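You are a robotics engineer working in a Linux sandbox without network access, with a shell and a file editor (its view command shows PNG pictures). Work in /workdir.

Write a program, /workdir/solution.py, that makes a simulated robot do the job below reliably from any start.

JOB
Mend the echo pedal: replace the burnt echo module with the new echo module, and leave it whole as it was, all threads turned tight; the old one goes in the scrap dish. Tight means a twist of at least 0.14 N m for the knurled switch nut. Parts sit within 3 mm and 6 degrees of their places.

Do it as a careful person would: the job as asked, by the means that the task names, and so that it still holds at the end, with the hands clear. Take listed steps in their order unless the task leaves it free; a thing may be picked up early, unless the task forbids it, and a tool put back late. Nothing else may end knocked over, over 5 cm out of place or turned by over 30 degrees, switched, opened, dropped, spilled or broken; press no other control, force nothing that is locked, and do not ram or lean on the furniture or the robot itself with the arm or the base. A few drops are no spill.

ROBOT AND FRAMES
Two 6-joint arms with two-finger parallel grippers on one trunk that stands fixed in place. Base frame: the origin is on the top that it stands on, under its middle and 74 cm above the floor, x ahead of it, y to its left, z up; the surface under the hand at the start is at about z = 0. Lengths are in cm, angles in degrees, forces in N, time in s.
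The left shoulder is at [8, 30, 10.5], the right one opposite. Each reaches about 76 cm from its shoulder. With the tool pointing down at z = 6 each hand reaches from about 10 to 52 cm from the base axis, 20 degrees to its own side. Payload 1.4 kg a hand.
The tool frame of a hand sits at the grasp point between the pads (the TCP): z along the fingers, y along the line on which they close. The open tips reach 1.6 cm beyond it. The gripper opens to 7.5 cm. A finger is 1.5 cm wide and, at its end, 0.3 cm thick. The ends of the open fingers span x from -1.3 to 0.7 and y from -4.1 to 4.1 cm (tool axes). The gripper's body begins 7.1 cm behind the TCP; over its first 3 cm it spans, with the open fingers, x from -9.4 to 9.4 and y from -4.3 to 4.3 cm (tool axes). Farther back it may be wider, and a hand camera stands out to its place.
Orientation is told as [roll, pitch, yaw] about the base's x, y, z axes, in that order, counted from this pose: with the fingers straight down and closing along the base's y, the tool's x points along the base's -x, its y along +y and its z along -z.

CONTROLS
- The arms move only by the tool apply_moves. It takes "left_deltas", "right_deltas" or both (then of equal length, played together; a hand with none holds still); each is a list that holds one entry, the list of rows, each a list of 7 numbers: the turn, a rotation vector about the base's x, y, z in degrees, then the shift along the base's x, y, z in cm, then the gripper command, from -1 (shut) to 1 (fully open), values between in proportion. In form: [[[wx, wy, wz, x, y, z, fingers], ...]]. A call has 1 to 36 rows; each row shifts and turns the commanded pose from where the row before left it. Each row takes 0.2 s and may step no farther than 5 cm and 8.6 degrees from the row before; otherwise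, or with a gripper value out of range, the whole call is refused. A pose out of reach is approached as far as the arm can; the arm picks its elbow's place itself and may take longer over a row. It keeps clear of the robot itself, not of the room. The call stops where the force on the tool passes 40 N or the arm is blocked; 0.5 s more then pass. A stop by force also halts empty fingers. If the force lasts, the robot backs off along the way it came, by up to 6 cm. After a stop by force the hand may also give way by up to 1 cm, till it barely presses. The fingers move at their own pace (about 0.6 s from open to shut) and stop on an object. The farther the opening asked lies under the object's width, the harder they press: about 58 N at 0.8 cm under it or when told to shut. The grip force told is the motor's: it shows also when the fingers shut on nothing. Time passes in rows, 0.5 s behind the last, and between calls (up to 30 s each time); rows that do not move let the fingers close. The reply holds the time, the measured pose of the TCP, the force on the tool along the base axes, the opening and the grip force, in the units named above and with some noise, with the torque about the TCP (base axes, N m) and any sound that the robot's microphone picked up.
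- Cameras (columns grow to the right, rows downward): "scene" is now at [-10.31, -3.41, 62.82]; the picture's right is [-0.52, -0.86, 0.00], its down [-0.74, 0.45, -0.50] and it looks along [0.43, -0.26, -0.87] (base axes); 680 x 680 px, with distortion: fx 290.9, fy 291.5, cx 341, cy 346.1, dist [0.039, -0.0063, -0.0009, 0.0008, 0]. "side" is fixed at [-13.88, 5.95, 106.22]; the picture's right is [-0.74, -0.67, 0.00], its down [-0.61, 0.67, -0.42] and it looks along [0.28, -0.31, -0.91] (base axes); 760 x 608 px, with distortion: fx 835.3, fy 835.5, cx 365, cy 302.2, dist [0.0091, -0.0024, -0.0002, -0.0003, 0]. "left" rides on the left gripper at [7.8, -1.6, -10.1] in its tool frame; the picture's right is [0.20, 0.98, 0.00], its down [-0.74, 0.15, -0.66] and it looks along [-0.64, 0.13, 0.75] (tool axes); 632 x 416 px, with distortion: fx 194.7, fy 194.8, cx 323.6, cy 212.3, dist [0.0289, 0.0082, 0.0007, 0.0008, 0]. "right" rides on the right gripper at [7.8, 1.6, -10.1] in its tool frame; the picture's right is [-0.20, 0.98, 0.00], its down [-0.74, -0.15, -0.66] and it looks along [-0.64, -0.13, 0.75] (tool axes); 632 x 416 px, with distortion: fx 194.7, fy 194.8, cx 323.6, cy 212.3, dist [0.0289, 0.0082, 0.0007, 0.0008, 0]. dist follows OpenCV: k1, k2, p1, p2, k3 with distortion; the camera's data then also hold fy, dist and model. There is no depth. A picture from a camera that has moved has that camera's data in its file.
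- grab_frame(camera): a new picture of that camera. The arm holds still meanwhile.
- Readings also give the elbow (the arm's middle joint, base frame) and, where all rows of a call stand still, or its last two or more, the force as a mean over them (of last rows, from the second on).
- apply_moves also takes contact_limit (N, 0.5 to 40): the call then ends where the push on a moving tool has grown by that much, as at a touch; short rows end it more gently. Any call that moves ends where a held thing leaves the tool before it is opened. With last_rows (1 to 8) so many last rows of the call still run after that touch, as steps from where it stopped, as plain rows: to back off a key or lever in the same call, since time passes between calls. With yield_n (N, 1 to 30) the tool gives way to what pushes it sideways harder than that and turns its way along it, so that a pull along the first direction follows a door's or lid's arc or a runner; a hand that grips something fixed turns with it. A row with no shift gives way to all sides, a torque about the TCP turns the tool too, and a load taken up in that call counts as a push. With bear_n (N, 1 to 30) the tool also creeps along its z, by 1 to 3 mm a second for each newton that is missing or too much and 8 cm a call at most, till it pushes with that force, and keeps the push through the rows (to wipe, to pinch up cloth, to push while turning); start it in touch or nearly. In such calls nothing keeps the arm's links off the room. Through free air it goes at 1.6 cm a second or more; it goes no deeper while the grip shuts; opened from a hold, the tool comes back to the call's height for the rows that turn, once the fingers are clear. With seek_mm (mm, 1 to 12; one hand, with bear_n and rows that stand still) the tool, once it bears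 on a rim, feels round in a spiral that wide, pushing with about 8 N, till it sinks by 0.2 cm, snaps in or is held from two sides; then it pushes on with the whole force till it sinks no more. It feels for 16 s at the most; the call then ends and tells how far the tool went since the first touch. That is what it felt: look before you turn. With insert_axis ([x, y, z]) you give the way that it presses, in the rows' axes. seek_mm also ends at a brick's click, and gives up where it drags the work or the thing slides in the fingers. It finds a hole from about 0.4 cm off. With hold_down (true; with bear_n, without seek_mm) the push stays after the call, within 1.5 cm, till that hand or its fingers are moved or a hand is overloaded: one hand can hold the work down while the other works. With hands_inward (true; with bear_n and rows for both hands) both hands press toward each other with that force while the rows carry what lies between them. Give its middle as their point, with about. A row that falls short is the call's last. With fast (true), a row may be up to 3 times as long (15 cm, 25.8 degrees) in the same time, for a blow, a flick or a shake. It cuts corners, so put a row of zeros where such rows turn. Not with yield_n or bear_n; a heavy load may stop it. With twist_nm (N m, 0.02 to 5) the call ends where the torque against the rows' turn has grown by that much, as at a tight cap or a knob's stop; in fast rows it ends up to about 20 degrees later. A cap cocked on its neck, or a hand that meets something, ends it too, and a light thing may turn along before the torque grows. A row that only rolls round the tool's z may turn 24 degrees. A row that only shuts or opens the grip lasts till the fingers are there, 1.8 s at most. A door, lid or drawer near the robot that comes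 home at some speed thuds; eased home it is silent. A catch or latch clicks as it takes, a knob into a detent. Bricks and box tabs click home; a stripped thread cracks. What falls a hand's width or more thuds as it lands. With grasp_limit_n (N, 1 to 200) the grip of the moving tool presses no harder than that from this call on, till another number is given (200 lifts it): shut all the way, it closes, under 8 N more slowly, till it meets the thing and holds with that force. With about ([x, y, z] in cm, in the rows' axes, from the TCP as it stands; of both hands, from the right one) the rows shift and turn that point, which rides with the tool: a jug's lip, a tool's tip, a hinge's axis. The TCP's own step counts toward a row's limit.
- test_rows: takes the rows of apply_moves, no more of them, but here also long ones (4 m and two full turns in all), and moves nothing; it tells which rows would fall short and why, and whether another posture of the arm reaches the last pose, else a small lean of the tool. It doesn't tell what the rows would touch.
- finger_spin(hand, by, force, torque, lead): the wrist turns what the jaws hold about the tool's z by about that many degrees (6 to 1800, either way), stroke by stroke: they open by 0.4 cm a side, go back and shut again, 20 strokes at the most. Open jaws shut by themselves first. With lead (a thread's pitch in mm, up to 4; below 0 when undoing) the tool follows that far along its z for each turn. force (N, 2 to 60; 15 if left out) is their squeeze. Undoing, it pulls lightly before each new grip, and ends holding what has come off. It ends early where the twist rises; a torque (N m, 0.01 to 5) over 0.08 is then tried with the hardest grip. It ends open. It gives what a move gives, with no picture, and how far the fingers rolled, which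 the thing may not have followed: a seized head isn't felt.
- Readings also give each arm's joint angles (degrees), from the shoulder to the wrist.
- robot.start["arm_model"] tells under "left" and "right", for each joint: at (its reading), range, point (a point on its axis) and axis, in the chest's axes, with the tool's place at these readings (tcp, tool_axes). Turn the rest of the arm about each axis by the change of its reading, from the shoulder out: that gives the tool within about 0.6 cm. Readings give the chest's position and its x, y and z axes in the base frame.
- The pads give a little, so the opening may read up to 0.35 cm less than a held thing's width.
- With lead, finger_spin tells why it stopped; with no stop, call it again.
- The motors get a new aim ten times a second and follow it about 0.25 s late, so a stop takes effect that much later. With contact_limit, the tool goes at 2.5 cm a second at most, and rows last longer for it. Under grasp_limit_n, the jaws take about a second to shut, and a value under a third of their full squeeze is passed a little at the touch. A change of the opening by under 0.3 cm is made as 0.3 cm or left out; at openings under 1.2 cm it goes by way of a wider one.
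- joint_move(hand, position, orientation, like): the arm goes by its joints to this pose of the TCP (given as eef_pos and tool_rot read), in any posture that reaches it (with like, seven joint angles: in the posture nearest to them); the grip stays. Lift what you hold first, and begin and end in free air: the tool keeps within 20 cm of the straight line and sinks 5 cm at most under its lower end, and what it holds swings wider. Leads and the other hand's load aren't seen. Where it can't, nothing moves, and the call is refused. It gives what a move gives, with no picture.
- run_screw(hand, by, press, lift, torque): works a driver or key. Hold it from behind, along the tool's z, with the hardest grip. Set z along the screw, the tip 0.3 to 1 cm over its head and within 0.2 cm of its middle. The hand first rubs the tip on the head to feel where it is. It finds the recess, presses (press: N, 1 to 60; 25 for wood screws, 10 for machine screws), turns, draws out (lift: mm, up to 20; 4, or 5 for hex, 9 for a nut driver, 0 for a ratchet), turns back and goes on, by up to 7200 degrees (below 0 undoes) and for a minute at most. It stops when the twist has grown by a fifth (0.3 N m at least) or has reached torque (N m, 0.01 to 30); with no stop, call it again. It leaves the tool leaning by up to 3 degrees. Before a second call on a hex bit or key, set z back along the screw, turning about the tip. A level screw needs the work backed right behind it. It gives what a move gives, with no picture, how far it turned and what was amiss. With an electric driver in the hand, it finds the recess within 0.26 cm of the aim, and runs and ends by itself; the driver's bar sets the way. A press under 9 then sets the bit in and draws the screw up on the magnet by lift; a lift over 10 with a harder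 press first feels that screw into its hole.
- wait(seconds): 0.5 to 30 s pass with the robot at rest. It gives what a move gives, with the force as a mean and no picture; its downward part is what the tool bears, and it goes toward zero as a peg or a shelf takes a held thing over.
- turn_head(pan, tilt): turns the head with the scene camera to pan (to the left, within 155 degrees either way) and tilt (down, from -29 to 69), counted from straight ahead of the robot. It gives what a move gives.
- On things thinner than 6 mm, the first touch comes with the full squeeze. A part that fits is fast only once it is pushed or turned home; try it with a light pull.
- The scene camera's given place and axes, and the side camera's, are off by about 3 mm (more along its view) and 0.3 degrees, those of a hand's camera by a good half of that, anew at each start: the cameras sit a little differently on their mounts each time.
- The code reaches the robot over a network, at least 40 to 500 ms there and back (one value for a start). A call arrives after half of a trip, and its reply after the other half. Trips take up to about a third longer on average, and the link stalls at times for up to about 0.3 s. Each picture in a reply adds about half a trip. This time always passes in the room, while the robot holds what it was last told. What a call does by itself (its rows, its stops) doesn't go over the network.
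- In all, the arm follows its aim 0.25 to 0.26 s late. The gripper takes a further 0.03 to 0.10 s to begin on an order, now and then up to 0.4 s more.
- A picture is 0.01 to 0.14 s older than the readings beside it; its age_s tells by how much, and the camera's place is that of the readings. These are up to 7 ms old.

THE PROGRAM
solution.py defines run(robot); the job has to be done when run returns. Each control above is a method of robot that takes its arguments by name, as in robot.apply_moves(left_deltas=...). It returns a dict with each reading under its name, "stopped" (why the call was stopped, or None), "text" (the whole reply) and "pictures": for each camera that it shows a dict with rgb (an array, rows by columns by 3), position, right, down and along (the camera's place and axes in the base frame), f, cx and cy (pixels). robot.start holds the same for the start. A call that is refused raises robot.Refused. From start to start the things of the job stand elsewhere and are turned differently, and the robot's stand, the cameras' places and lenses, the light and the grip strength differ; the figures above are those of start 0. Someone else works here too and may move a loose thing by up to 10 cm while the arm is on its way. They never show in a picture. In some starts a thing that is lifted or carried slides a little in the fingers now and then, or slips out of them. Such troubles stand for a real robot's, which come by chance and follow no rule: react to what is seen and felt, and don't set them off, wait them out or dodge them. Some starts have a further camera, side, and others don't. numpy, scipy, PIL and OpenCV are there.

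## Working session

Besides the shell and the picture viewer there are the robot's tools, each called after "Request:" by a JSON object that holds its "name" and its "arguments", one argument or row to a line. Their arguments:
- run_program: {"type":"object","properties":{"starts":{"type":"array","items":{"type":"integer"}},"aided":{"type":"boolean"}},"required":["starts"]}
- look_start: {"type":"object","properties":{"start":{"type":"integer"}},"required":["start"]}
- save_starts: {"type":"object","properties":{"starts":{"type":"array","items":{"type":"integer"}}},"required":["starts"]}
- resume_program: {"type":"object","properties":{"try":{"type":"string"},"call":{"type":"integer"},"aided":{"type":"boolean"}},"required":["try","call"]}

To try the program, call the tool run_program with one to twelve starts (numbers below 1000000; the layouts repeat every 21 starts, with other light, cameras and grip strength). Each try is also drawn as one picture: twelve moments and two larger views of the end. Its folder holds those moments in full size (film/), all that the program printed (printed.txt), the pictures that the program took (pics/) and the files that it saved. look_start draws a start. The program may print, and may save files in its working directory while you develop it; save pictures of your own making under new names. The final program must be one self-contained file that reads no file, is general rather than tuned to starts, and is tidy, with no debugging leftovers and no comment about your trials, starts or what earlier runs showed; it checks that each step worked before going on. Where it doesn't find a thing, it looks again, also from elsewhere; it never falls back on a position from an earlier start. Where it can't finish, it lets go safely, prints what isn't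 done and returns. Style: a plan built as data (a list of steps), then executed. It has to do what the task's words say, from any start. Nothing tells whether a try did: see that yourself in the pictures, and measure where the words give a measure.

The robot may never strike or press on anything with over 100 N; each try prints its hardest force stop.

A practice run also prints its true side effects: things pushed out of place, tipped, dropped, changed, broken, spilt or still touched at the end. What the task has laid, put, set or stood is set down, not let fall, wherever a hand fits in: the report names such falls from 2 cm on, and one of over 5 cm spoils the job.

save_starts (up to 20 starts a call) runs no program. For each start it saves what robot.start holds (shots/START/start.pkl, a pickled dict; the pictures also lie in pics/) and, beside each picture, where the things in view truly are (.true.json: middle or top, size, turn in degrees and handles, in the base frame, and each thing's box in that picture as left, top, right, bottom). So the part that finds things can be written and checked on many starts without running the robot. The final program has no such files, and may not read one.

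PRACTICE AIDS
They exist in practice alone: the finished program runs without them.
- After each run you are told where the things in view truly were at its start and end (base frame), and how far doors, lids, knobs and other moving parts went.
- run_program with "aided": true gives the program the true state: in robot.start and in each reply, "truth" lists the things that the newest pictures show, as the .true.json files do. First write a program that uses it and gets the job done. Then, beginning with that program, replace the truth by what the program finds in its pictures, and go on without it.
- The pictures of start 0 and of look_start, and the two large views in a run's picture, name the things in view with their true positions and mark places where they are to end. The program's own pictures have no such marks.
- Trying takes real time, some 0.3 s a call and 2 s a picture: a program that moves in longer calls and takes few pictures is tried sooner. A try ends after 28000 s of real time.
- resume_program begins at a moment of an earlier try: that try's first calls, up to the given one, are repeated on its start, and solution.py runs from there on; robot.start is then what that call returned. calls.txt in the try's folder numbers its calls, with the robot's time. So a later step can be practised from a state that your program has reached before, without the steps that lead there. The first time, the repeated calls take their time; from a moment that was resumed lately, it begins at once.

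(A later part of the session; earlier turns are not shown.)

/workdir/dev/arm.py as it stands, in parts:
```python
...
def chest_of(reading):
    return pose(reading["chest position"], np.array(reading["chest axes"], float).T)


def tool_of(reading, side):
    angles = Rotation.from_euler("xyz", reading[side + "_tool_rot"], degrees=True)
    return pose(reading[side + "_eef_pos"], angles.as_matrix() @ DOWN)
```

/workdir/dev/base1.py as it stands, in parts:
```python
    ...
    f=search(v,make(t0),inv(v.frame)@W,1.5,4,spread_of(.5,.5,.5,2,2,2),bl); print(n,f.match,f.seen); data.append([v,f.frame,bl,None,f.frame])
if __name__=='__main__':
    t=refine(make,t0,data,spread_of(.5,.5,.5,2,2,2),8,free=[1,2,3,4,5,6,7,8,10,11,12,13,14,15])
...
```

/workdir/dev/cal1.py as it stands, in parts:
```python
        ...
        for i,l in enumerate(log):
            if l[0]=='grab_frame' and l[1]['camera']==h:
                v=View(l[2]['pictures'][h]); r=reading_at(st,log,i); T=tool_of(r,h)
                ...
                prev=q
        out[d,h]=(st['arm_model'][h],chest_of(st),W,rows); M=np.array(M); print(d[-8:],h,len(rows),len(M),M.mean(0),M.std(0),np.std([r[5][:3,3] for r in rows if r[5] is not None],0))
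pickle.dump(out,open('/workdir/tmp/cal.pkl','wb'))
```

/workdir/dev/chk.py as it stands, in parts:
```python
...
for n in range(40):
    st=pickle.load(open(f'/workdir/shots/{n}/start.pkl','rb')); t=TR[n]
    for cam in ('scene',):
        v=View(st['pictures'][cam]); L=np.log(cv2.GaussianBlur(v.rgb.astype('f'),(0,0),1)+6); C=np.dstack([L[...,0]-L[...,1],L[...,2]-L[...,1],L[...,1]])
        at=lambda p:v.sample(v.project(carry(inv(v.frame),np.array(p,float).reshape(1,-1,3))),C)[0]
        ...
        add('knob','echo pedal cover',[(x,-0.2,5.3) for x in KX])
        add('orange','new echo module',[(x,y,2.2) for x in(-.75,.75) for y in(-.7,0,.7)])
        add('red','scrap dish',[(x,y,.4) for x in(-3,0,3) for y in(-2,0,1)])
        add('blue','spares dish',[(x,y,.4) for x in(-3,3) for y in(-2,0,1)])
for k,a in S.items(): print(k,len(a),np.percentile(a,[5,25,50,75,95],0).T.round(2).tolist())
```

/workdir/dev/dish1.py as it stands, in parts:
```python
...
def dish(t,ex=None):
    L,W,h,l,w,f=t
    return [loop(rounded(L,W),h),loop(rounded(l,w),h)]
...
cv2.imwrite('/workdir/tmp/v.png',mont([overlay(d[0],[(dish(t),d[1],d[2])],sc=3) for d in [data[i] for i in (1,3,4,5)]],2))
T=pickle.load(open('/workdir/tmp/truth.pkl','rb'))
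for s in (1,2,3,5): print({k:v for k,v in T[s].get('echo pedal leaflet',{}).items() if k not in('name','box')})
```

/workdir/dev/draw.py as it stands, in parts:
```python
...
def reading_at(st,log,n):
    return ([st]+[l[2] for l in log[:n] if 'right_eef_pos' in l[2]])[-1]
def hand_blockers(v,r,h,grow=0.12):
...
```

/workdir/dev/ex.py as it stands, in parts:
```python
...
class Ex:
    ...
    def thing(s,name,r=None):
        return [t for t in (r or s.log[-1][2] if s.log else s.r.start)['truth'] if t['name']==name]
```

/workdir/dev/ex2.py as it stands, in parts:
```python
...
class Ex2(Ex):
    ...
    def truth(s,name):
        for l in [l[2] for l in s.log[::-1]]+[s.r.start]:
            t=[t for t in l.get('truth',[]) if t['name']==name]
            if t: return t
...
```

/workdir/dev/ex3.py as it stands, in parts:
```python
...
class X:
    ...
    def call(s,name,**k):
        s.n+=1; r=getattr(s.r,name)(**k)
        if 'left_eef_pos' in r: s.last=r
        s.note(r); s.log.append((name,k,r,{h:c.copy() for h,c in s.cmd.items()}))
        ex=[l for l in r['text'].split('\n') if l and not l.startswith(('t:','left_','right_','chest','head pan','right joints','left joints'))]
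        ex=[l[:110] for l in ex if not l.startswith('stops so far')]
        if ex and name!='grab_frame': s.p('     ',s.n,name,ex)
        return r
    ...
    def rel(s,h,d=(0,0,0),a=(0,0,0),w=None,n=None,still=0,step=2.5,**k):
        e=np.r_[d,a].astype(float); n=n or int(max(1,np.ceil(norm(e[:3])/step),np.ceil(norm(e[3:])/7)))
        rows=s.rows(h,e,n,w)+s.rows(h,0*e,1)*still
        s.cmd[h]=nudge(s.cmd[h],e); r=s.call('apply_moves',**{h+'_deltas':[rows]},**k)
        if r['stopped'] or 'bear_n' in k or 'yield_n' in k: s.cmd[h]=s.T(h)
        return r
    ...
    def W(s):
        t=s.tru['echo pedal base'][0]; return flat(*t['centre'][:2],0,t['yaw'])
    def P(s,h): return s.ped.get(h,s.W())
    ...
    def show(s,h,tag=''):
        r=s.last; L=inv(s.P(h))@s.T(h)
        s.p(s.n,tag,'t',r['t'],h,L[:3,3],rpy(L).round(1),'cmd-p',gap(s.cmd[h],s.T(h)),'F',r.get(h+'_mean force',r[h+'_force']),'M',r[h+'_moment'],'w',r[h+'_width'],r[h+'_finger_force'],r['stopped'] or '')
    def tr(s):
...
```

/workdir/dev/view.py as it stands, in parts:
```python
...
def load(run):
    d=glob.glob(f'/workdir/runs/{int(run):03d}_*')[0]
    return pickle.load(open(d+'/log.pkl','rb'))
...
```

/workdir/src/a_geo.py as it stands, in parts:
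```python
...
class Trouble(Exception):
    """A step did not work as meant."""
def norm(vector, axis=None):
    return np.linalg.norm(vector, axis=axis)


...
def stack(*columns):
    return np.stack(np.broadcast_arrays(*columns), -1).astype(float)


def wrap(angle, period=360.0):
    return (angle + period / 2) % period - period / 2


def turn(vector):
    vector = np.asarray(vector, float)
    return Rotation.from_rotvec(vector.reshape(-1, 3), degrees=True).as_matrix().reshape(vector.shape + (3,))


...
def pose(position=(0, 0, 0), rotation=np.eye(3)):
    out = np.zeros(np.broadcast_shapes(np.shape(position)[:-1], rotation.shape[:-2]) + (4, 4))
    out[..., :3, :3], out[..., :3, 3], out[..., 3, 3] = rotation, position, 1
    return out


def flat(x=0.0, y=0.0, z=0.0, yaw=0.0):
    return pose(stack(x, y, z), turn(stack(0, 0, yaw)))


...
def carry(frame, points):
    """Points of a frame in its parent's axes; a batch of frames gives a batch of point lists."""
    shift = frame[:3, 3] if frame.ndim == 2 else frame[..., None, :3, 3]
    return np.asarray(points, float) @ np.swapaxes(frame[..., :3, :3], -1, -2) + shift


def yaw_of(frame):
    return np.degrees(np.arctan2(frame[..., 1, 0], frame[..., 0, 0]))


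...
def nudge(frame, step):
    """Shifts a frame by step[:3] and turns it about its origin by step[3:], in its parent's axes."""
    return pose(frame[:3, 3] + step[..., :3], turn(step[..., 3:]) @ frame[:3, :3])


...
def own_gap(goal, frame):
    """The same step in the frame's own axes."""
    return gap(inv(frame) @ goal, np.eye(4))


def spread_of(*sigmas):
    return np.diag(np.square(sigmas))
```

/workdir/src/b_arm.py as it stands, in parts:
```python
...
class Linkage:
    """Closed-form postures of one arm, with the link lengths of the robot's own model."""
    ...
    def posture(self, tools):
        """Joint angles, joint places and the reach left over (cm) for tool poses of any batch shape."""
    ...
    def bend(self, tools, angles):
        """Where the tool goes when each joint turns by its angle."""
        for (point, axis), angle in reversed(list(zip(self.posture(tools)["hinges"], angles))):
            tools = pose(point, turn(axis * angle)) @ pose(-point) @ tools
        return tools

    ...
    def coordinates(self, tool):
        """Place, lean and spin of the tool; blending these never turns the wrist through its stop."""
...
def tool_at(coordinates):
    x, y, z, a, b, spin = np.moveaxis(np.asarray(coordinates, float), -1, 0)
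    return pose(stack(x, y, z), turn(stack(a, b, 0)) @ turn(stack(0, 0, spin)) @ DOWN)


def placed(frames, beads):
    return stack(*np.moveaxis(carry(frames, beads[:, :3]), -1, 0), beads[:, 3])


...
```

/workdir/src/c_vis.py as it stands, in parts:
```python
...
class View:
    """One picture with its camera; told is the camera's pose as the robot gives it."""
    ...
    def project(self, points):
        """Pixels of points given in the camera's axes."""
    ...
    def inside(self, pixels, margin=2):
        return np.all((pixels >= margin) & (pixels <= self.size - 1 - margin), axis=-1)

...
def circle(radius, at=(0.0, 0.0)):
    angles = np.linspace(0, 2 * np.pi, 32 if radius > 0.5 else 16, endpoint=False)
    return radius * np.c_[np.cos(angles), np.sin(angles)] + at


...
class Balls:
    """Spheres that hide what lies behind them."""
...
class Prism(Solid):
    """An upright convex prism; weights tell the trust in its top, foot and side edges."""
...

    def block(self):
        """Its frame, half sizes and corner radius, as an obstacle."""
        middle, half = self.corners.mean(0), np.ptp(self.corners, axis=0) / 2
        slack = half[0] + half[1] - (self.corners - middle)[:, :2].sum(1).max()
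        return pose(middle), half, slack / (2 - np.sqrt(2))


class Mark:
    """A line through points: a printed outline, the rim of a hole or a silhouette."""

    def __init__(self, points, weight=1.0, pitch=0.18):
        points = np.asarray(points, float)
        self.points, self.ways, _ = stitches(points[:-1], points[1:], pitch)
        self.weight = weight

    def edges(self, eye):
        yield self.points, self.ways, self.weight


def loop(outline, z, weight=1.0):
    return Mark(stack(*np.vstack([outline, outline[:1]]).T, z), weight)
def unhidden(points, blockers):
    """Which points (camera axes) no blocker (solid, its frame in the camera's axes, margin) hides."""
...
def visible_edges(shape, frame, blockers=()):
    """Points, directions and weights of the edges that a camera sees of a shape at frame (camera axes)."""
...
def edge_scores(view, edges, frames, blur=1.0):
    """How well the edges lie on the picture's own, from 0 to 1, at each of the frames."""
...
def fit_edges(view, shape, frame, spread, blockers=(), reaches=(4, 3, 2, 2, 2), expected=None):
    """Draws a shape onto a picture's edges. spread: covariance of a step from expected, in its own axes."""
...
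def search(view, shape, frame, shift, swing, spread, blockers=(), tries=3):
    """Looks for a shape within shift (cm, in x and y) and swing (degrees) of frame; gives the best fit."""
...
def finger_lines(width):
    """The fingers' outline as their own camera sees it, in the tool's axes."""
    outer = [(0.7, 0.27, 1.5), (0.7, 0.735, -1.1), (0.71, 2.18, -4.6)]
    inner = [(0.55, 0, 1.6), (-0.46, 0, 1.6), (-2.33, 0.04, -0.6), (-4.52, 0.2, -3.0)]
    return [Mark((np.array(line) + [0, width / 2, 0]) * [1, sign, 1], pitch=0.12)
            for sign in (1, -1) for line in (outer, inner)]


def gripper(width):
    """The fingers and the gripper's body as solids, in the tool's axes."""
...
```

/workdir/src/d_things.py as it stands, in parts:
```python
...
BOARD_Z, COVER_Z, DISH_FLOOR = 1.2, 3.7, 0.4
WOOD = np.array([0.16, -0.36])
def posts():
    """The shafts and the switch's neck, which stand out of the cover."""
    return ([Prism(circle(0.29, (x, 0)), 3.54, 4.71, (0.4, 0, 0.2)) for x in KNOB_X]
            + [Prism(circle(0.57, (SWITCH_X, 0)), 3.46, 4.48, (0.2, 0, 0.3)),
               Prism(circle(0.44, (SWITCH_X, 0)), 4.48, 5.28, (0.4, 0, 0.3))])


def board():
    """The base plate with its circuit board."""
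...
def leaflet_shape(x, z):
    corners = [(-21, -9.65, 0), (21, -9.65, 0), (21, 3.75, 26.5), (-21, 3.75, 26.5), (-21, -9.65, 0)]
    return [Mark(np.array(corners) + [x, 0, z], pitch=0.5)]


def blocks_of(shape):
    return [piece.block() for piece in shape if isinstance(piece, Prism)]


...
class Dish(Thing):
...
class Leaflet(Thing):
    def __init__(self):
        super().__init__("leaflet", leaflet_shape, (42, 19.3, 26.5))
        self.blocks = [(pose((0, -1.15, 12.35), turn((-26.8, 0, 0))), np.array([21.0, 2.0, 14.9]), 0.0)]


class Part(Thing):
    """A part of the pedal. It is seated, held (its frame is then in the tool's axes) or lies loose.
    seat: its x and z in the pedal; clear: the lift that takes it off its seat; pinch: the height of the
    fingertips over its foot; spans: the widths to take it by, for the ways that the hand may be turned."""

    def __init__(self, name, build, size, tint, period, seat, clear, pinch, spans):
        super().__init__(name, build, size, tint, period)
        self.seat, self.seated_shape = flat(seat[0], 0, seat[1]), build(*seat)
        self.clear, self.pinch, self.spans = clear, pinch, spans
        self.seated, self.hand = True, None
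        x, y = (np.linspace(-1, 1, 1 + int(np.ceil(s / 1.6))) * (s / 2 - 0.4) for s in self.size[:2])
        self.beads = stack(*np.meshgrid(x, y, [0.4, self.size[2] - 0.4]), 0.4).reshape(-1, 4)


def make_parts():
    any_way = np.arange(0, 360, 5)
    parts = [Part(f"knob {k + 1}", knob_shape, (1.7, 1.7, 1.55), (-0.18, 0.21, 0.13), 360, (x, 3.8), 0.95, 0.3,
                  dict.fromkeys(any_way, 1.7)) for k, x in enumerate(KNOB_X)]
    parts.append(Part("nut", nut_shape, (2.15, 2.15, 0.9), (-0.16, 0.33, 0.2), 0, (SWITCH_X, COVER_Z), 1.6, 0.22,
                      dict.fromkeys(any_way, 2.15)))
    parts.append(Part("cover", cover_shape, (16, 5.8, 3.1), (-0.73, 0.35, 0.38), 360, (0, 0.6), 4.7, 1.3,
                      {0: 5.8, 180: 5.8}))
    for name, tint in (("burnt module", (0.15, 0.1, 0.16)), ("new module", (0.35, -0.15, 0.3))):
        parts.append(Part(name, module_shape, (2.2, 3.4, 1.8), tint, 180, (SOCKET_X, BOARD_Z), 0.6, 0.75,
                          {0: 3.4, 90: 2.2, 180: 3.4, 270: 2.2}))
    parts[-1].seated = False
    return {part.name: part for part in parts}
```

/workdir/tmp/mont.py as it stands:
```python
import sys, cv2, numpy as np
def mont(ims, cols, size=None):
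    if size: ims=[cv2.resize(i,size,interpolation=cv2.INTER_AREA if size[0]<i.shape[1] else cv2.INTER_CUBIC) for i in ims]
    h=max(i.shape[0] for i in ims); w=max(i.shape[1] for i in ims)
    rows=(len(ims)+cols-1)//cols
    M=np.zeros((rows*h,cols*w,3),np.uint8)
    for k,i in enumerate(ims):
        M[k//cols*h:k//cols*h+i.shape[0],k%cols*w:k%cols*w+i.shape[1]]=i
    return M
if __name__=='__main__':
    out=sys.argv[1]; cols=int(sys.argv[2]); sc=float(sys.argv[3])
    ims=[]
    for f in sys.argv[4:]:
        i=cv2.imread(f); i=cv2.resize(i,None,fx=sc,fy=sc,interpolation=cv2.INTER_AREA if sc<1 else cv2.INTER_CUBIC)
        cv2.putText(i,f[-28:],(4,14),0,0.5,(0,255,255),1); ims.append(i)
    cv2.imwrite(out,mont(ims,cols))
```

```bash
cd /workdir/src; python - <<'EOF'
import re
s=open('c_vis.py').read()
old=s[s.index("    def block(self):"):s.index("class Mark:")]
s=s.replace(old,'''    def block(self):
        middle, half = self.corners.mean(0), np.ptp(self.corners, axis=0) / 2
        slack = half[0] + half[1] - (self.corners - middle)[:, :2].sum(1).max()
        return Block(pose(middle), half, slack / (2 - np.sqrt(2)))


class Block(Solid):
    """A box with round upright edges, as an obstacle."""

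    def __init__(self, frame, half, radius=0.0):
        super().__init__(carry(frame, stack(*np.meshgrid(*[[-1, 1]] * 3)).reshape(-1, 3) * half))
        self.back, self.core, self.radius = inv(frame), np.array(half) - [radius, radius, 0], radius

    def distance(self, points):
        x, y, z = (np.abs(carry(self.back, points)) - self.core).T
        aside = np.hypot(np.maximum(x, 0), np.maximum(y, 0)) + np.minimum(np.maximum(x, y), 0) - self.radius
        return np.hypot(np.maximum(aside, 0), np.maximum(z, 0)) + np.minimum(np.maximum(aside, z), 0)


''')
open('c_vis.py','w').write(s)
s=open('d_things.py').read()
s=s.replace("[(pose((0, -1.15, 12.35), turn((-26.8, 0, 0))), np.array([21.0, 2.0, 14.9]), 0.0)]","[Block(pose((0, -1.15, 12.35), turn((-26.8, 0, 0))), (21.0, 2.0, 14.9))]")
s=s.replace("""        self.clear, self.pinch, self.spans = clear, pinch, spans
""","""        self.clear, self.pinch, self.spans = clear, pinch, np.array(spans)
""")
s=s.replace("""    any_way = np.arange(0, 360, 5)
""","").replace("dict.fromkeys(any_way, 1.7)","[1.7] * 360").replace("dict.fromkeys(any_way, 2.15)","[2.15] * 360").replace("{0: 5.8, 180: 5.8}","[5.8] * 2").replace("{0: 3.4, 90: 2.2, 180: 3.4, 270: 2.2}","[3.4, 2.2] * 2")
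s=s.replace("spans: the widths to take it by, for the ways that the hand may be turned.","spans: its widths for the evenly spaced turns of the hand that take it.")
s=s.replace('''def make_parts():''','''class Pedal(Thing):
    """The base with the parts that are seated on it."""

    def __init__(self, parts):
        super().__init__("pedal", cover_shape, (16, 5.8, COVER_Z), parts["cover"].tint, 360)
        self.parts, self.posts, self.board = parts, posts(), board()
        self.assemble()

    def assemble(self):
        shut = self.parts["cover"].seated
        self.shape = self.posts + (self.board[:1] if shut else self.board)
        self.blocks = blocks_of(self.shape)
        self.shape = self.posts if shut else self.shape
        for part in self.parts.values():
            if part.seated and not (shut and part.seat[2, 3] == BOARD_Z):
                self.shape = self.shape + part.seated_shape


def make_parts():''')
open('d_things.py','w').write(s)
EOF
cat > e_rig.py <<'EOF'
from d_things import *

# ---------------------------------------------------------------- the robot and what is known of its errors

PLAY = 0.3
FLOOR_SPREAD = spread_of(0.02, 0.02, 0.02, 0.12, 0.12, 0.12)


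class Belief:
    """A Kalman estimate: for each arm six steady joint errors, six from play and the tool's length,
    then the pedal's x, y and yaw."""

    def __init__(self):
        self.mean = np.zeros(29)
        self.cov = spread_of(*([1.8] * 6 + [PLAY] * 6 + [0.25]) * 2, 1, 1, 1)
        self.mean[[12, 25]] = -0.25

    def drift(self, slots, travel):
        """Joints that travel lose their play's state, and their steady errors wander a little."""
        keep = np.ones(29)
        keep[slots[6:12]] = np.exp(-travel / 6)
        self.mean *= keep
        self.cov *= np.outer(keep, keep)
        self.cov[slots[:12], slots[:12]] += np.r_[0.0008 * travel, PLAY ** 2 * (1 - keep[slots[6:12]] ** 2)]

    def jolt(self, shift, swing):
        self.cov[26:, 26:] += spread_of(shift, shift, swing)

    def put_pedal(self, frame):
        self.mean[26:] = frame[0, 3], frame[1, 3], yaw_of(frame)
        self.cov[26:], self.cov[:, 26:] = 0, 0
        self.jolt(0.6, 2.0)

    def learn(self, slopes, spread, step, information):
        cross = self.cov @ slopes.T
        self.mean += cross @ np.linalg.solve(spread, step)
        self.cov -= cross @ information @ np.linalg.solve(np.eye(6) + spread @ information, cross.T)
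        self.cov = (self.cov + self.cov.T) / 2


class Hand:
    """read: the tool's pose by the motors; command: where they aim; tool: where it is thought to be."""

    def __init__(self, rig, side, first_slot, start):
        self.rig, self.side, self.slots = rig, side, np.arange(first_slot, first_slot + 13)
        chest = pose(start["chest position"], np.array(start["chest axes"], float).T)
        self.link = Linkage(start["arm_model"][side], chest)
        self.read, self.part, self.pressing = None, None, False
        self.note(start)
        self.command, self.opening = self.read, self.width
        self.told_mount = inv(self.read) @ View(start["pictures"][side]).told
        self.mount, self.mounts = self.told_mount, []

    def note(self, reply):
        angles = Rotation.from_euler("xyz", reply[self.side + "_tool_rot"], degrees=True)
        self.arrive(pose(reply[self.side + "_eef_pos"], angles.as_matrix() @ DOWN))
        self.width = reply[self.side + "_width"]
        self.force = np.array(reply.get(self.side + "_mean force", reply[self.side + "_force"]))
        self.moment = np.array(reply[self.side + "_moment"])

    def arrive(self, read):
        if self.read is not None:
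            travel = np.abs(self.link.posture(read)["q"] - self.link.posture(self.read)["q"])
            self.rig.belief.drift(self.slots, np.maximum(travel - 0.1, 0))
        self.read = read

    def true(self, read):
        errors = self.rig.belief.mean[self.slots]
        return self.link.bend(read, errors[:6] + errors[6:12]) @ pose((0, 0, errors[12]))

    def aim(self, tool):
        errors = self.rig.belief.mean[self.slots]
        return self.link.bend(tool @ pose((0, 0, -errors[12])), -errors[:6] - errors[6:12])

    @property
    def tool(self):
        return self.true(self.read)

    def slopes(self, frame):
        """How a frame that rides on the tool steps, in its own axes, with each entry of the belief."""
        tool, out = self.tool, np.zeros((6, 29))
        jacobian = self.link.jacobian(tool)
        steps = np.column_stack([jacobian, jacobian, np.r_[tool[:3, 2], 0, 0, 0]])
        steps[:3] += np.cross(np.radians(steps[3:].T), frame[:3, 3] - tool[:3, 3]).T
        out[:, self.slots] = np.kron(np.eye(2), frame[:3, :3].T) @ steps
        return out

    def beads(self, tools=None, width=None):
        """The arm and what it holds as spheres."""
        tools = self.tool if tools is None else tools
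        beads = self.link.beads(tools, self.width if width is None else width)
        return np.concatenate([beads, placed(tools @ self.part.frame, self.part.beads)], -2) if self.part else beads

    def fit_mount(self, view):
        """Finds the camera's place on the hand from the outline of the empty, open fingers."""
        if self.part is None and self.opening > 2.4 and self.width > self.opening - 0.2 and len(self.mounts) < 7:
            fit = fit_edges(view, finger_lines(self.width), inv(self.mount), spread_of(0.3, 0.3, 0.3, 0.1, 0.1, 0.1),
                            reaches=(8, 6, 4, 3, 2, 2), expected=inv(self.told_mount))
            log("mount", self.side, fit.match, gap(inv(fit.frame), self.told_mount))  # dev
            if fit.match > 0.75:
                self.mounts.append(gap(inv(fit.frame), self.told_mount))
                self.mount = nudge(self.told_mount, np.median(self.mounts, 0))

    def follow(self, aims, **limits):
        """Leads the command through poses, one row each; gives the reason of a stop, if any."""
        for first in range(0, len(aims), 36):
            rows = []
            for aim in aims[first:first + 36]:
                step, self.command = gap(aim, self.command), aim
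                rows.append([*map(float, step[[3, 4, 5, 0, 1, 2]]), float(min(self.opening / 3.75 - 1, 1))])
            reply = self.rig.call("apply_moves", **{self.side + "_deltas": [rows]}, **limits)
            if reply["stopped"] or "out of reach" in reply["text"]:
                self.command = self.read
                if not limits:
                    raise Trouble(f"the {self.side} hand was stopped: {reply['stopped'] or 'out of reach'}")
                return reply["stopped"] or "out of reach"
        return None

    def glide(self, goals, pace=2.5):
        """Moves through free air along straight lines to true poses, at pace cm a row."""
        corners = np.array([self.link.coordinates(tool) for tool in [self.true(self.command), *goals]])
        points = []
        for a, b in zip(corners, corners[1:]):
            count = int(np.ceil(max(norm(b[:3] - a[:3]) / pace, (norm(b[3:5] - a[3:5]) + abs(b[5] - a[5])) / 7.5)))
            points += list(np.linspace(a, b, count + 1)[1:])
        if points:
            self.follow(self.aim(tool_at(points)))
        self.command = self.read

    def settle(self, goal, tolerance=0.05, rounds=4):
        """Works off what is left between the tool and a goal in free air."""
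        for _ in range(rounds):
            step = gap(self.aim(goal), self.read)
            if norm(step[:3]) < tolerance and norm(step[3:]) < 14 * tolerance + 0.2:
                break
            self.shift(0.85 * step, int(max(norm(step[:3]) / 1.0, norm(step[3:]) / 5)) + 1)
            self.command = self.read
        log("settled", self.side, gap(goal, self.tool))  # dev

    def shift(self, step, rows=1, **limits):
        """Steps the command on, wherever the tool is; for moves in touch with something."""
        step = np.r_[step, np.zeros(6 - len(step))]
        return self.follow(nudge(self.command, np.outer(np.arange(1, rows + 1) / rows, step)), **limits)

    def ease(self):
        """Brings the command back to the tool, so that it no longer presses."""
        lead = gap(self.read, self.command)
        if norm(lead[:3]) > 0.3 or norm(lead[3:]) > 2:
            self.shift(lead, int(max(norm(lead[:3]) / 0.8, norm(lead[3:]) / 3)) + 1)
        self.command = self.read

    def grip(self, opening, **limits):
        self.opening = opening
        self.follow([self.command], **limits)


class Rig:
    def __init__(self, robot):
        self.robot, self.belief = robot, Belief()
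        self.hands = [Hand(self, side, 13 * k, robot.start) for k, side in enumerate(("left", "right"))]
        self.heard = ""

    def other(self, hand):
        return self.hands[hand is self.hands[0]]

    def call(self, control, **arguments):
        try:
            reply = getattr(self.robot, control)(**arguments)
        except self.robot.Refused as refusal:
            raise Trouble(f"{control} was refused: {refusal}") from refusal
        if "left_eef_pos" in reply:
            for hand in self.hands:
                hand.note(reply)
        self.heard += "".join(line for line in reply["text"].splitlines() if line.startswith("heard"))
        return reply
EOF
cat > f_bench.py <<'EOF'
from e_rig import *

# ---------------------------------------------------------------- the bench: looking, finding and free room

CELL, GRID_CORNER = 0.25, np.array([1.0, -62.0])
GRID = stack(*np.meshgrid(np.arange(180), np.arange(496), indexing="ij")) * CELL + GRID_CORNER
CLUTTER_HEIGHT = 5.0
LOOSE_SPREAD = spread_of(0.8, 0.8, 0.02, 0.3, 0.3, 8.0)
FIXED_CAMERA_SPREAD = spread_of(1.0, 1.0, 0.3, 0.4, 0.4, 6.0)


def cells(points):
    index = np.round((points[..., :2] - GRID_CORNER) / CELL).astype(int)
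    return tuple(np.moveaxis(np.clip(index, 0, np.array(GRID.shape[:2]) - 1), -1, 0))


def distances(mask):
    """For each cell, the distance (cm) to the nearest one of the mask."""
    return np.minimum(cv2.distanceTransform((~mask).astype(np.uint8), cv2.DIST_L2, 5), 400) * CELL


class Sight:
    """A picture, with the arms as they stood in it."""

    def __init__(self, rig, name, picture=None):
        self.view = View(picture or rig.call("grab_frame", camera=name)["pictures"][name])
        self.hand = next((hand for hand in rig.hands if hand.side == name), None)
        self.arms = Balls(np.vstack([hand.beads() for hand in rig.hands if hand is not self.hand]))
        if self.hand:
            self.hand.arrive(self.view.told @ inv(self.hand.told_mount))
            self.hand.fit_mount(self.view)
            self.fingers = [(solid, inv(self.hand.mount), 0.12) for solid in gripper(self.hand.width)]

    @property
    def camera(self):
        return self.hand.tool @ self.hand.mount if self.hand else self.view.told


class Bench:
    def __init__(self, rig):
        self.rig, self.belief, self.parts = rig, rig.belief, make_parts()
        self.pedal, self.leaflet = Pedal(self.parts), Leaflet()
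        self.spares, self.scrap = Dish("spares dish", (-0.35, 0.53, 0.25)), Dish("scrap dish", (0.4, 0.3, 0.26))
        self.fixtures = blocks_of([Prism(circle(5.5), 0, 5), Prism(circle(2.6), 0, 70)]
                                  + [Prism(circle(4.2, hand.link.base[:2]), 0, 8) for hand in rig.hands])
        self.wood, self.clutter = np.zeros((2,) + GRID.shape[:2], bool)
        self.from_clutter = distances(self.clutter)

    # what stands where

    def frame_of(self, thing):
        if thing is self.pedal:
            return None if thing.frame is None else flat(*self.belief.mean[26:28], 0, self.belief.mean[28])
        if getattr(thing, "hand", None):
            return thing.hand.tool @ thing.frame
        return self.frame_of(self.pedal) @ thing.seat if getattr(thing, "seated", False) else thing.frame

    def obstacles(self, without=()):
        """The frame and the blocks of each thing that stands on the table."""
        things = [self.leaflet, self.spares, self.scrap, self.pedal]
        things += [part for part in self.parts.values() if not part.hand and (self.pedal.frame is not None)]
        known = [(self.frame_of(thing), thing.blocks) for thing in things if thing not in without]
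        return [(np.eye(4), self.fixtures)] + [entry for entry in known if entry[0] is not None]

    def room(self, beads, without=()):
        """Each sphere's distance, up to 4 cm, from the table and all that is on it."""
        points, radii = beads[..., :3].reshape(-1, 3), beads[..., 3].ravel()
        over_clutter = np.hypot(self.from_clutter[cells(points)], np.maximum(points[:, 2] - CLUTTER_HEIGHT, 0))
        room = np.minimum(np.minimum(points[:, 2], over_clutter) - radii, 4.0)
        for frame, blocks in self.obstacles(without):
            local, corners = carry(inv(frame), points), np.vstack([block.corners for block in blocks])
            outside = np.maximum(corners.min(0) - local, local - corners.max(0)).max(1)
            near = np.flatnonzero(outside - radii < room)
            for block in blocks if len(near) else ():
                room[near] = np.minimum(room[near], block.distance(local[near]) - radii[near])
        return room.reshape(beads.shape[:-1])

    def support(self, frame):
        """The height of what a part at this place stands on."""
        dishes = [dish for dish in (self.spares, self.scrap) if dish.frame is not None]
        within = any(np.all(np.abs(carry(inv(dish.frame), frame[:3, 3])[:2]) < dish.size[:2] / 2) for dish in dishes)
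        return DISH_FLOOR if within else 0.0

    # looking

    def blockers(self, sight, thing=None, grow=0.0):
        """What may hide a thing in a sight."""
        back, own = inv(sight.camera), [thing]
        own += [part for part in self.parts.values() if part.seated and thing is self.pedal]
        found = [(sight.arms, back, 0.3 + grow)]
        found += [(block, back @ frame, grow) for frame, blocks in self.obstacles(own) for block in blocks]
        if sight.hand:
            found += sight.fingers
            held = sight.hand.part
            if held and held is not thing:
                found += [(block, inv(sight.hand.mount) @ held.frame, 0.1) for block in held.blocks]
        return found

    def survey_map(self, sight, height, thing=None, grow=0.0):
        """The table's cells as a sight shows them at a height: tints against the wood's, and which are seen."""
        points = carry(inv(sight.camera), stack(*np.moveaxis(GRID, -1, 0), height))
        pixels = sight.view.project(points)
        coarse = points[::2, ::2]
        seen = unhidden(coarse.reshape(-1, 3), self.blockers(sight, thing, grow)).reshape(coarse.shape[:2])
        seen = seen.repeat(2, 0).repeat(2, 1) & sight.view.inside(pixels) & (points[..., 2] > 0.4 * norm(points, -1))
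        tints = sight.view.tints(pixels)[..., :2]
        wood = seen & (norm(tints - WOOD, -1) < 0.25) & (GRID[..., 0] < 30)
        return tints - (np.median(tints[wood], 0) if wood.sum() > 200 else WOOD), seen

    def chart(self, sight):
        """Adds what a fixed camera shows of bare table and of other people's things."""
        tints, seen = self.survey_map(sight, 0.0, grow=0.8)
        plain = norm(cv2.GaussianBlur(tints, (0, 0), 1.0), -1) < 0.13
        self.wood |= seen & plain
        self.clutter = (self.clutter | seen) & ~self.wood
        solid = cv2.morphologyEx(self.clutter.astype(np.uint8), cv2.MORPH_OPEN, np.ones((7, 7), np.uint8))
        self.from_clutter = distances(solid.astype(bool) & (GRID[..., 0] > 12))

    def spot(self, sight, thing):
        """Looks all over a sight for a thing, by its colour and then by its edges; tells if it was found."""
        tints, seen = self.survey_map(sight, 0.8 * thing.size[2], thing)
        mask = (seen & (norm(tints - thing.tint[:2], -1) < thing.tint[2])).astype(np.uint8)
        count, labels = cv2.connectedComponents(cv2.morphologyEx(mask, cv2.MORPH_CLOSE, np.ones((3, 3), np.uint8)))
        shares = np.bincount(labels.ravel(), minlength=count)[1:] * CELL ** 2 / thing.size[:2].prod()
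        back, blockers, fits = inv(sight.camera), self.blockers(sight, thing), []
        spread = FIXED_CAMERA_SPREAD + (spread_of(0, 0, 0.5, 2, 2, 0) if sight.hand else 0)
        for label in [k + 1 for k in np.argsort(np.abs(np.log(shares)))[:4] if 0.3 < shares[k] < 3.5]:
            (x, y), (length, width), yaw = cv2.minAreaRect(GRID[labels == label].astype(np.float32))
            step = 90 if np.ptp(thing.size[:2]) < 3 else 180
            yaw += 90 * (width > length)
            for yaw in np.arange(yaw, yaw + thing.period, step) if np.ptp(thing.size[:2]) else [yaw]:
                frame = flat(x, y, self.support(flat(x, y)) if isinstance(thing, Part) else 0, yaw)
                fits.append(search(sight.view, thing.shape, back @ frame, 0.7 + 0.12 * thing.size[0],
                                   20 * bool(np.ptp(thing.size[:2])), spread, blockers, 2))
        fits = [fit for fit in fits if fit.match > 0.55 and self.in_view(fit, thing) > 0.55]
        log("spot", thing.name, [(f.match, f.seen, (sight.camera @ f.frame)[:3, 3]) for f in fits])  # dev
        if fits:
            self.put(thing, sight.camera @ max(fits, key=lambda fit: fit.match * fit.seen).frame)
        return bool(fits)

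    def spot_leaflet(self, sight):
        self.leaflet.frame = None
        fit = search(sight.view, self.leaflet.shape, inv(sight.camera) @ flat(42, 0, 0, -90), (42, 9), 21,
                     FIXED_CAMERA_SPREAD, self.blockers(sight, self.leaflet), 8)
        log("leaflet", fit.match, fit.seen, (sight.camera @ fit.frame)[:3, 3])  # dev
        if fit.match > 0.55:
            self.put(self.leaflet, sight.camera @ fit.frame)
        return fit.match > 0.55

    @staticmethod
    def in_view(fit, thing):
        return fit.seen / max(visible_edges(thing.shape, fit.frame)[2].sum(), 1)

    def put(self, thing, frame):
        thing.frame = flat(*frame[:2, 3], self.support(frame) if isinstance(thing, Part) else 0, yaw_of(frame))
        if thing is self.pedal:
            self.belief.put_pedal(thing.frame)

    def measure(self, sight, thing, own, least=0.6):
        """Fits a thing near where it is expected in a hand's picture, and learns the hands' errors from that.
        own: how far it may have moved by itself. Gives its frame in the camera's axes, or None."""
        frame = self.frame_of(thing)
        slopes = -sight.hand.slopes(frame)
        if thing is self.pedal:
            slopes[:2, 26:28], slopes[5, 28] = frame[:2, :2].T, 1
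        elif getattr(thing, "hand", None):
            slopes += thing.hand.slopes(frame)
        spread = slopes @ self.belief.cov @ slopes.T + own + FLOOR_SPREAD
        start = expected = inv(sight.camera) @ frame
        sigma, blockers = np.sqrt(np.diag(spread)), self.blockers(sight, thing)
        if sigma[:2].max() > 0.2:
            swing = 2.5 * sigma[5] * bool(np.ptp(thing.size[:2]))
            start = search(sight.view, thing.shape, expected, 2.5 * sigma[:2].max(), swing, spread, blockers).frame
        fit = fit_edges(sight.view, thing.shape, start, spread, blockers, (5, 4, 3, 2, 2, 2), expected)
        step = own_gap(fit.frame, expected)
        surprise = step @ np.linalg.solve(spread, step)
        log("measure", sight.hand.side, thing.name, fit.match, int(fit.seen), surprise, step)  # dev
        trace(sight, thing.shape, fit, blockers)  # dev
        if fit.match < least or fit.seen < 5 * thing.size[0] or surprise > 45:
            return None
        self.belief.learn(slopes, spread, step, fit.information / 3)
        return fit.frame

    def see_pedal(self, sight, leeway=((0.01, 0.05), (0.3, 2.0), (1.5, 8.0))):
        """Tells whether the pedal was seen; it is sought ever farther from where it was."""
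        before = self.belief.cov.copy()
        for shift, swing in leeway:
            self.belief.jolt(shift, swing)
            if self.measure(sight, self.pedal, 0, 0.62) is not None:
                return True
        self.belief.cov = before
        return False

    def see_loose(self, sight, thing, spread=LOOSE_SPREAD):
        frame = self.measure(sight, thing, spread)
        if frame is not None:
            self.put(thing, sight.camera @ frame)
        return frame is not None
EOF
cat > /workdir/dev/devlog.py <<'EOF'
import builtins, numpy as np, sys
np.set_printoptions(precision=2,suppress=True,linewidth=250)
OUT=[None]
def fmt(a):
    if isinstance(a,(float,np.floating)): return f'{a:.2f}'
    if isinstance(a,np.ndarray): return '['+' '.join(fmt(x) for x in a)+']'
    if isinstance(a,(list,tuple)): return '('+' '.join(fmt(x) for x in a)+')'
    return str(a)
def log(*a):
    if OUT[0]: print(*[fmt(x) for x in a],file=OUT[0],flush=True)
builtins.log=log; builtins.trace=lambda *a:None; builtins.fmt=fmt
sys.path.insert(0,'/workdir/src')
EOF
cat > /workdir/dev/t_spot.py <<'EOF'
import devlog, pickle, sys, time
from f_bench import *
T=pickle.load(open('/workdir/tmp/truth.pkl','rb'))
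class Fake:
    class Refused(Exception): pass
    def __init__(s,n): s.start=pickle.load(open(f'/workdir/shots/{n}/start.pkl','rb'))
def err(f,t,per):
    if f is None: return 'NONE'
    if t is None: return '?'+fmt(f[:2,3])
    c=t.get('centre') or t['top']; return fmt(np.r_[f[:2,3]-c[:2],wrap(yaw_of(f)-t['yaw'],per)].round(1)).replace('0 ',' ').replace('0]',']')
if __name__=='__main__':
  if len(sys.argv)>1: devlog.OUT[0]=sys.stdout
  for n in [int(a) for a in sys.argv[1:]] or range(40):
    t0=time.time(); r=Fake(n); rig=Rig(r); b=Bench(rig); s=Sight(rig,'scene',r.start['pictures']['scene'])
    b.spot_leaflet(s); t1=time.time()
    for th in (b.pedal,b.spares,b.scrap,b.parts['new module']): b.spot(s,th)
    t=T[n]
    print(n,'L',err(b.leaflet.frame,t.get('echo pedal leaflet'),360),'P',err(b.pedal.frame,t.get('echo pedal base'),360),'Sp',err(b.spares.frame,t.get('spares dish'),180),'Sc',err(b.scrap.frame,t.get('scrap dish'),180),'M',err(b.parts['new module'].frame,t.get('new echo module'),180),round(t1-t0,1),round(time.time()-t1,1))
EOF
cd /workdir/dev; python t_spot.py
```

```text
0 L ?[41.52 -10.51] P [-0.3 0.6 -0.2] Sp NONE Sc NONE M [-0.1 0.5 3.1] 0.4 0.7
1 L [-2.5 15.2 0.7] P [0.4 -0.2 -0.2] Sp NONE Sc NONE M [9.1 -47.9 -12.1] 0.3 0.7
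2 L [-0.8 -0.0 -0.6] P [-0.3 0.3 0.4] Sp NONE Sc NONE M NONE 0.3 0.8
3 L [-2.9 15.6 0.1] P [0.3 -0.1 -0.2] Sp NONE Sc NONE M [-5.4 -50.1 18.4] 0.3 0.7
4 L ?[44.86 -9.38] P [-0.1 0.4 -0.3] Sp NONE Sc NONE M NONE 0.3 0.6
5 L [0.2 16.5 0.3] P [-0.4 0.1 -0.3] Sp NONE Sc NONE M [-5.0 -50.3 1.7] 0.3 0.7
6 L [5.6 -0.3 1.4] P NONE Sp ?[18.05 18.31] Sc [1.1 0.1 -0.4] M [1.1 0.3 0.4] 0.3 0.7
7 L [1.8 0.2 0.2] P [0.7 0.5 -0.5] Sp NONE Sc NONE M NONE 0.3 0.7
8 L ?[42.67 -9.42] P [0.1 -0.1 0.2] Sp NONE Sc NONE M NONE 0.3 0.7
9 L [-2.0 -12.6 0.1] P [-0.1 -0.3 -0.5] Sp [-0.2 -0.4 0.6] Sc NONE M [-0.1 -0.5 -1.6] 0.3 0.8
10 L ?[43.06 -11.09] P [0.3 0.1 -0.2] Sp NONE Sc NONE M NONE 0.3 0.9
11 L [0.8 -18.6 0.3] P [-0.4 0.4 0.3] Sp NONE Sc NONE M NONE 0.3 0.6
12 L ?[42.92 -5.87] P [-0.0 0.5 -0.2] Sp ?[15.34 17.80] Sc [-0.7 1.0 -1.0] M [0.0 0.6 -0.2] 0.3 1.0
13 L ?[43.20 0.16] P [0.1 0.3 -0.2] Sp ?[19.42 20.27] Sc [0.2 0.3 -1.4] M [0.2 0.4 0.6] 0.3 1.0
14 L ?[42.45 -16.24] P [-0.4 0.2 -0.1] Sp NONE Sc NONE M NONE 0.3 0.5
15 L ?[44.88 -7.82] P [-0.0 0.5 -0.1] Sp NONE Sc NONE M [3.5 -46.8 -29.3] 0.3 0.6
16 L NONE P [-0.0 -0.3 0.2] Sp NONE Sc NONE M NONE 0.3 0.9
17 L NONE P [-0.2 0.2 -0.5] Sp NONE Sc NONE M NONE 0.3 1.0
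18 L ?[39.20 -4.68] P [-0.1 0.5 0.0] Sp NONE Sc NONE M NONE 0.3 0.8
19 L [2.2 -13.1 0.9] P [0.4 -0.2 -0.2] Sp NONE Sc NONE M NONE 0.3 0.6
20 L [0.2 2.8 -0.4] P [0.2 0.6 -0.2] Sp NONE Sc NONE M NONE 0.3 0.6
21 L ?[42.07 -12.24] P [0.2 0.5 -0.2] Sp ?[14.15 -2.63] Sc NONE M [0.3 0.4 3.6] 0.3 0.6
22 L [-4.3 15.4 0.2] P [0.2 0.1 -0.5] Sp NONE Sc NONE M [9.4 -47.2 -30.7] 0.3 0.6
23 L [0.4 0.4 -1.3] P [0.3 0.3 0.4] Sp NONE Sc NONE M NONE 0.3 0.9
24 L [-3.3 13.9 -0.1] P [-0.4 0.1 -0.4] Sp NONE Sc NONE M NONE 0.3 0.8
25 L NONE P [-0.2 0.5 -0.3] Sp NONE Sc NONE M [5.0 -41.5 23.4] 0.3 0.7
26 L [2.3 13.0 0.2] P [0.2 0.2 -0.6] Sp NONE Sc NONE M NONE 0.3 0.7
27 L [-0.3 1.0 0.2] P NONE Sp ?[16.41 18.01] Sc [-0.2 1.2 -1.8] M [-0.2 0.2 2.7] 0.3 0.6
28 L NONE P [-0.3 0.1 -0.2] Sp NONE Sc NONE M NONE 0.3 0.8
29 L NONE P [0.1 0.1 0.1] Sp NONE Sc NONE M NONE 0.3 0.9
30 L NONE P [-0.3 0.1 -0.3] Sp [-0.3 0.2 0.5] Sc NONE M [-0.3 0.1 -1.8] 0.2 1.0
31 L ?[40.66 -21.86] P [-0.2 -0.0 0.5] Sp NONE Sc NONE M NONE 0.3 0.8
32 L [3.0 -16.6 -0.0] P [0.2 0.3 0.7] Sp NONE Sc NONE M NONE 0.4 0.5
33 L ?[41.52 -5.62] P [0.1 0.3 -0.3] Sp ?[15.46 17.55] Sc [0.3 0.6 -0.6] M [0.1 0.3 1.7] 0.3 1.2
34 L ?[42.61 0.45] P [-0.0 0.5 0.1] Sp ?[19.20 20.20] Sc [0.1 0.5 -1.2] M [0.1 0.5 0.7] 0.3 1.1
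35 L ?[43.05 -16.11] P [0.1 0.1 -0.2] Sp NONE Sc NONE M NONE 0.4 0.7
36 L ?[43.08 -7.43] P [0.0 0.0 0.2] Sp NONE Sc NONE M NONE 0.4 0.5
37 L NONE P [0.2 -0.1 0.0] Sp NONE Sc NONE M NONE 0.3 1.1
38 L ?[41.50 -9.48] P [0.1 -0.3 -0.6] Sp NONE Sc NONE M [7.3 -45.8 -56.8] 0.3 0.8
39 L ?[41.40 -5.02] P [0.4 0.5 0.1] Sp NONE Sc NONE M NONE 0.3 0.8
```

```bash
cd /workdir/dev; cat > ov.py <<'EOF'
import devlog, sys
from f_bench import *
sys.path.insert(0,'/workdir/tmp')
from mont import mont
def overlay(v,items,sc=4,pad=12,box=None,gamma=1,rad=12):
    pts=[]
    for shape,T,bl in items:
        p,d,w=visible_edges(shape,T,bl); pts.append(v.project(carry(T,p)))
    al=np.vstack(pts); al=al[v.inside(al)]
    if box is None:
        if len(al)==0: al=np.array([[0,0],v.size])
        x0,y0=np.maximum(al.min(0)-pad,0).astype(int); x1,y1=(al.max(0)+pad).astype(int)
    else: x0,y0,x1,y1=box
    im=cv2.resize(v.rgb[y0:y1,x0:x1,::-1],None,fx=sc,fy=sc,interpolation=cv2.INTER_CUBIC)
    if gamma!=1: im=(255*(im/255.)**gamma).astype(np.uint8)
    for k,p in enumerate(pts):
        for u in p[v.inside(p)]: cv2.circle(im,tuple((((u-[x0,y0]+0.5)*sc-0.5)*16).astype(int)),rad,[(0,0,255),(255,0,255),(0,255,0),(255,255,0)][k%4],-1,cv2.LINE_AA,4)
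    return im
def show(ims,cols,width=1400):
    m=mont(ims,cols)
    if m.shape[1]>width: m=cv2.resize(m,None,fx=width/m.shape[1],fy=width/m.shape[1],interpolation=cv2.INTER_AREA)
    cv2.imwrite('/workdir/tmp/v.png',m)
EOF
cat > t_leaf.py <<'EOF'
from t_spot import *
from ov import *
ims=[]
for n in (1,2,9,16):
    r=Fake(n); v=View(r.start['pictures']['scene']); t=T[n]['echo pedal leaflet']
    ims.append(overlay(v,[(leaflet_shape(0,0),inv(v.told)@flat(*t['centre'][:2],0,t['yaw']),())],sc=2,pad=25,rad=20))
show(ims,2)
EOF
python t_leaf.py
```

```text
(no output)
```

View /workdir/tmp/v.png

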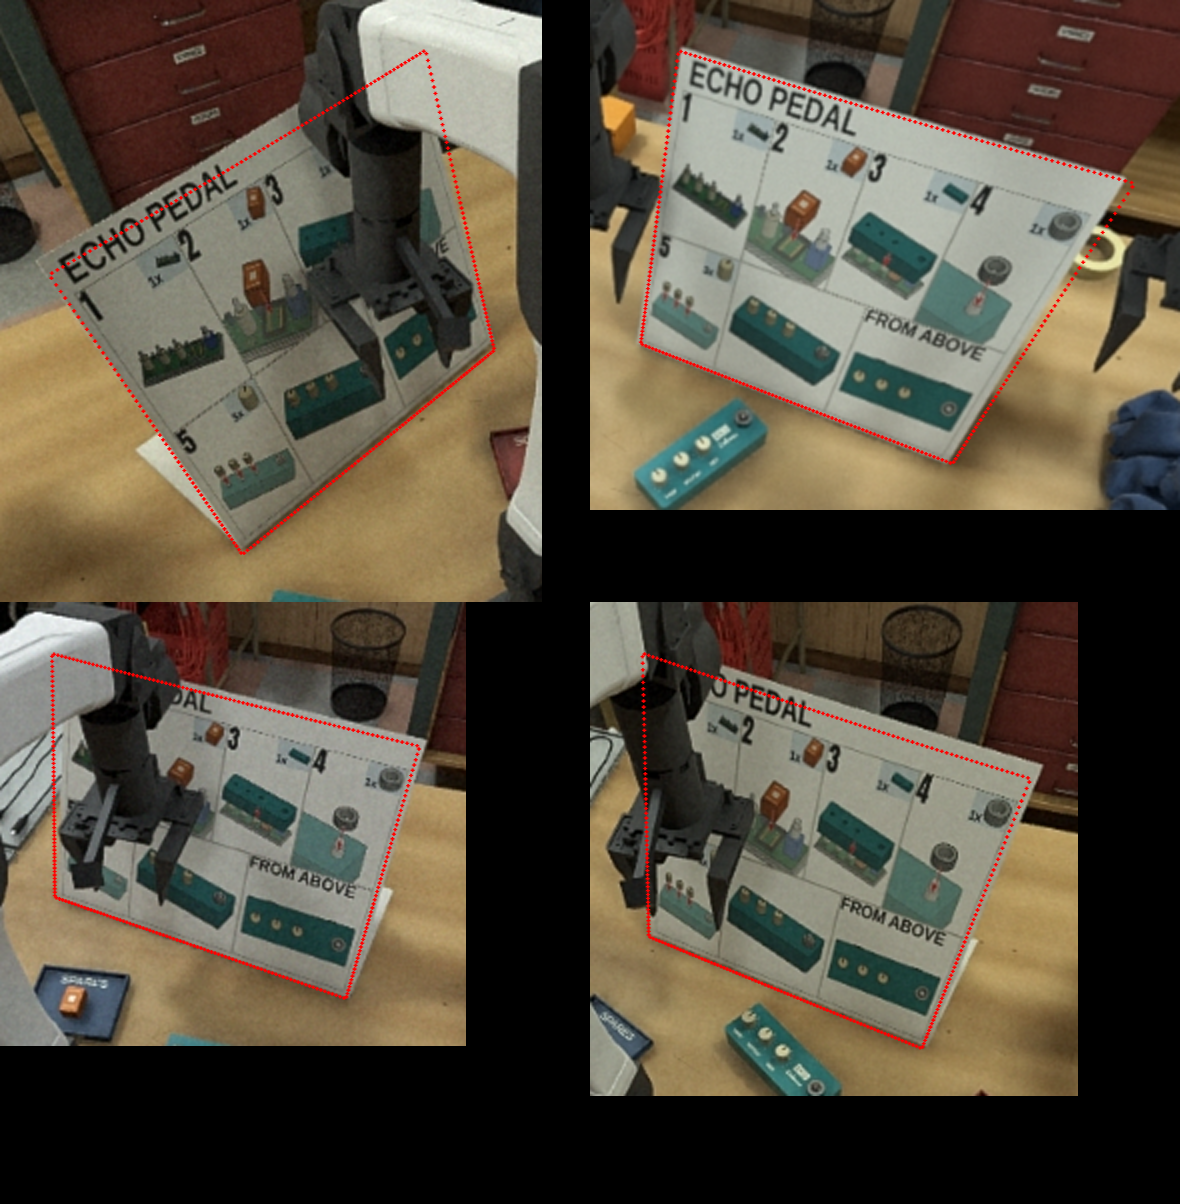

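```bash
cd /workdir/dev; cat > t_leaf2.py <<'EOF'
from t_spot import *
for n in (1,2,3,5,9,16,19,20,22,23,26,30,37):
    r=Fake(n); rig=Rig(r); b=Bench(rig); s=Sight(rig,'scene',r.start['pictures']['scene']); t=T[n]['echo pedal leaflet']; v=s.view
    F=inv(v.told)@flat(*t['centre'][:2],0,t['yaw']); out=[]
    ys=np.arange(-2,10,.25)
    for y in ys:
        sh=[Mark([(-21,y,26.5),(21,y,26.5)],pitch=.5)]
        out.append(edge_scores(v,visible_edges(sh,F,b.blockers(s)),F[None],1.0)[0])
    print(n,t['size'],t['centre'],v.told[:3,3],ys[np.argmax(out)],fmt(max(out)))
EOF
python t_leaf2.py
```

```text
1 [42.0, 19.3, 26.5] [43.3, -24.4, 13.3] [-10.97  -3.07  62.16] 6.0 0.78
2 [42.0, 19.3, 26.5] [41.2, 4.0, 13.3] [-10.74   1.9   61.92] 4.25 0.88
3 [42.0, 19.3, 26.5] [43.5, -28.9, 13.3] [-10.8   -3.03  62.27] 5.0 0.90
5 [42.0, 19.3, 26.5] [43.8, -23.8, 13.3] [-11.55  -3.39  61.92] 4.75 0.88
9 [42.0, 19.3, 26.5] [43.0, 23.1, 13.3] [-9.14  1.93 63.35] 5.0 0.81
16 [42.0, 19.3, 26.5] [43.1, 18.6, 13.3] [-10.65   1.62  61.92] 6.0 0.87
19 [42.0, 19.3, 26.5] [42.4, 22.7, 13.3] [-9.83  1.77 62.62] 6.25 0.87
20 [42.0, 19.3, 26.5] [43.0, -21.2, 13.3] [-9.5  -2.99 63.39] 5.5 0.89
22 [42.0, 19.3, 26.5] [43.3, -24.4, 13.3] [-11.32  -3.06  61.92] 5.5 0.87
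23 [42.0, 19.3, 26.5] [41.2, 4.0, 13.3] [-10.31   1.35  62.11] 6.0 0.88
26 [42.0, 19.3, 26.5] [43.8, -23.8, 13.3] [-11.01  -2.73  62.  ] 5.75 0.85
30 [42.0, 19.3, 26.5] [43.0, 23.1, 13.3] [-9.31  0.88 62.95] 5.25 0.87
37 [42.0, 19.3, 26.5] [43.1, 18.6, 13.3] [-10.64   1.98  62.01] 5.5 0.88
```

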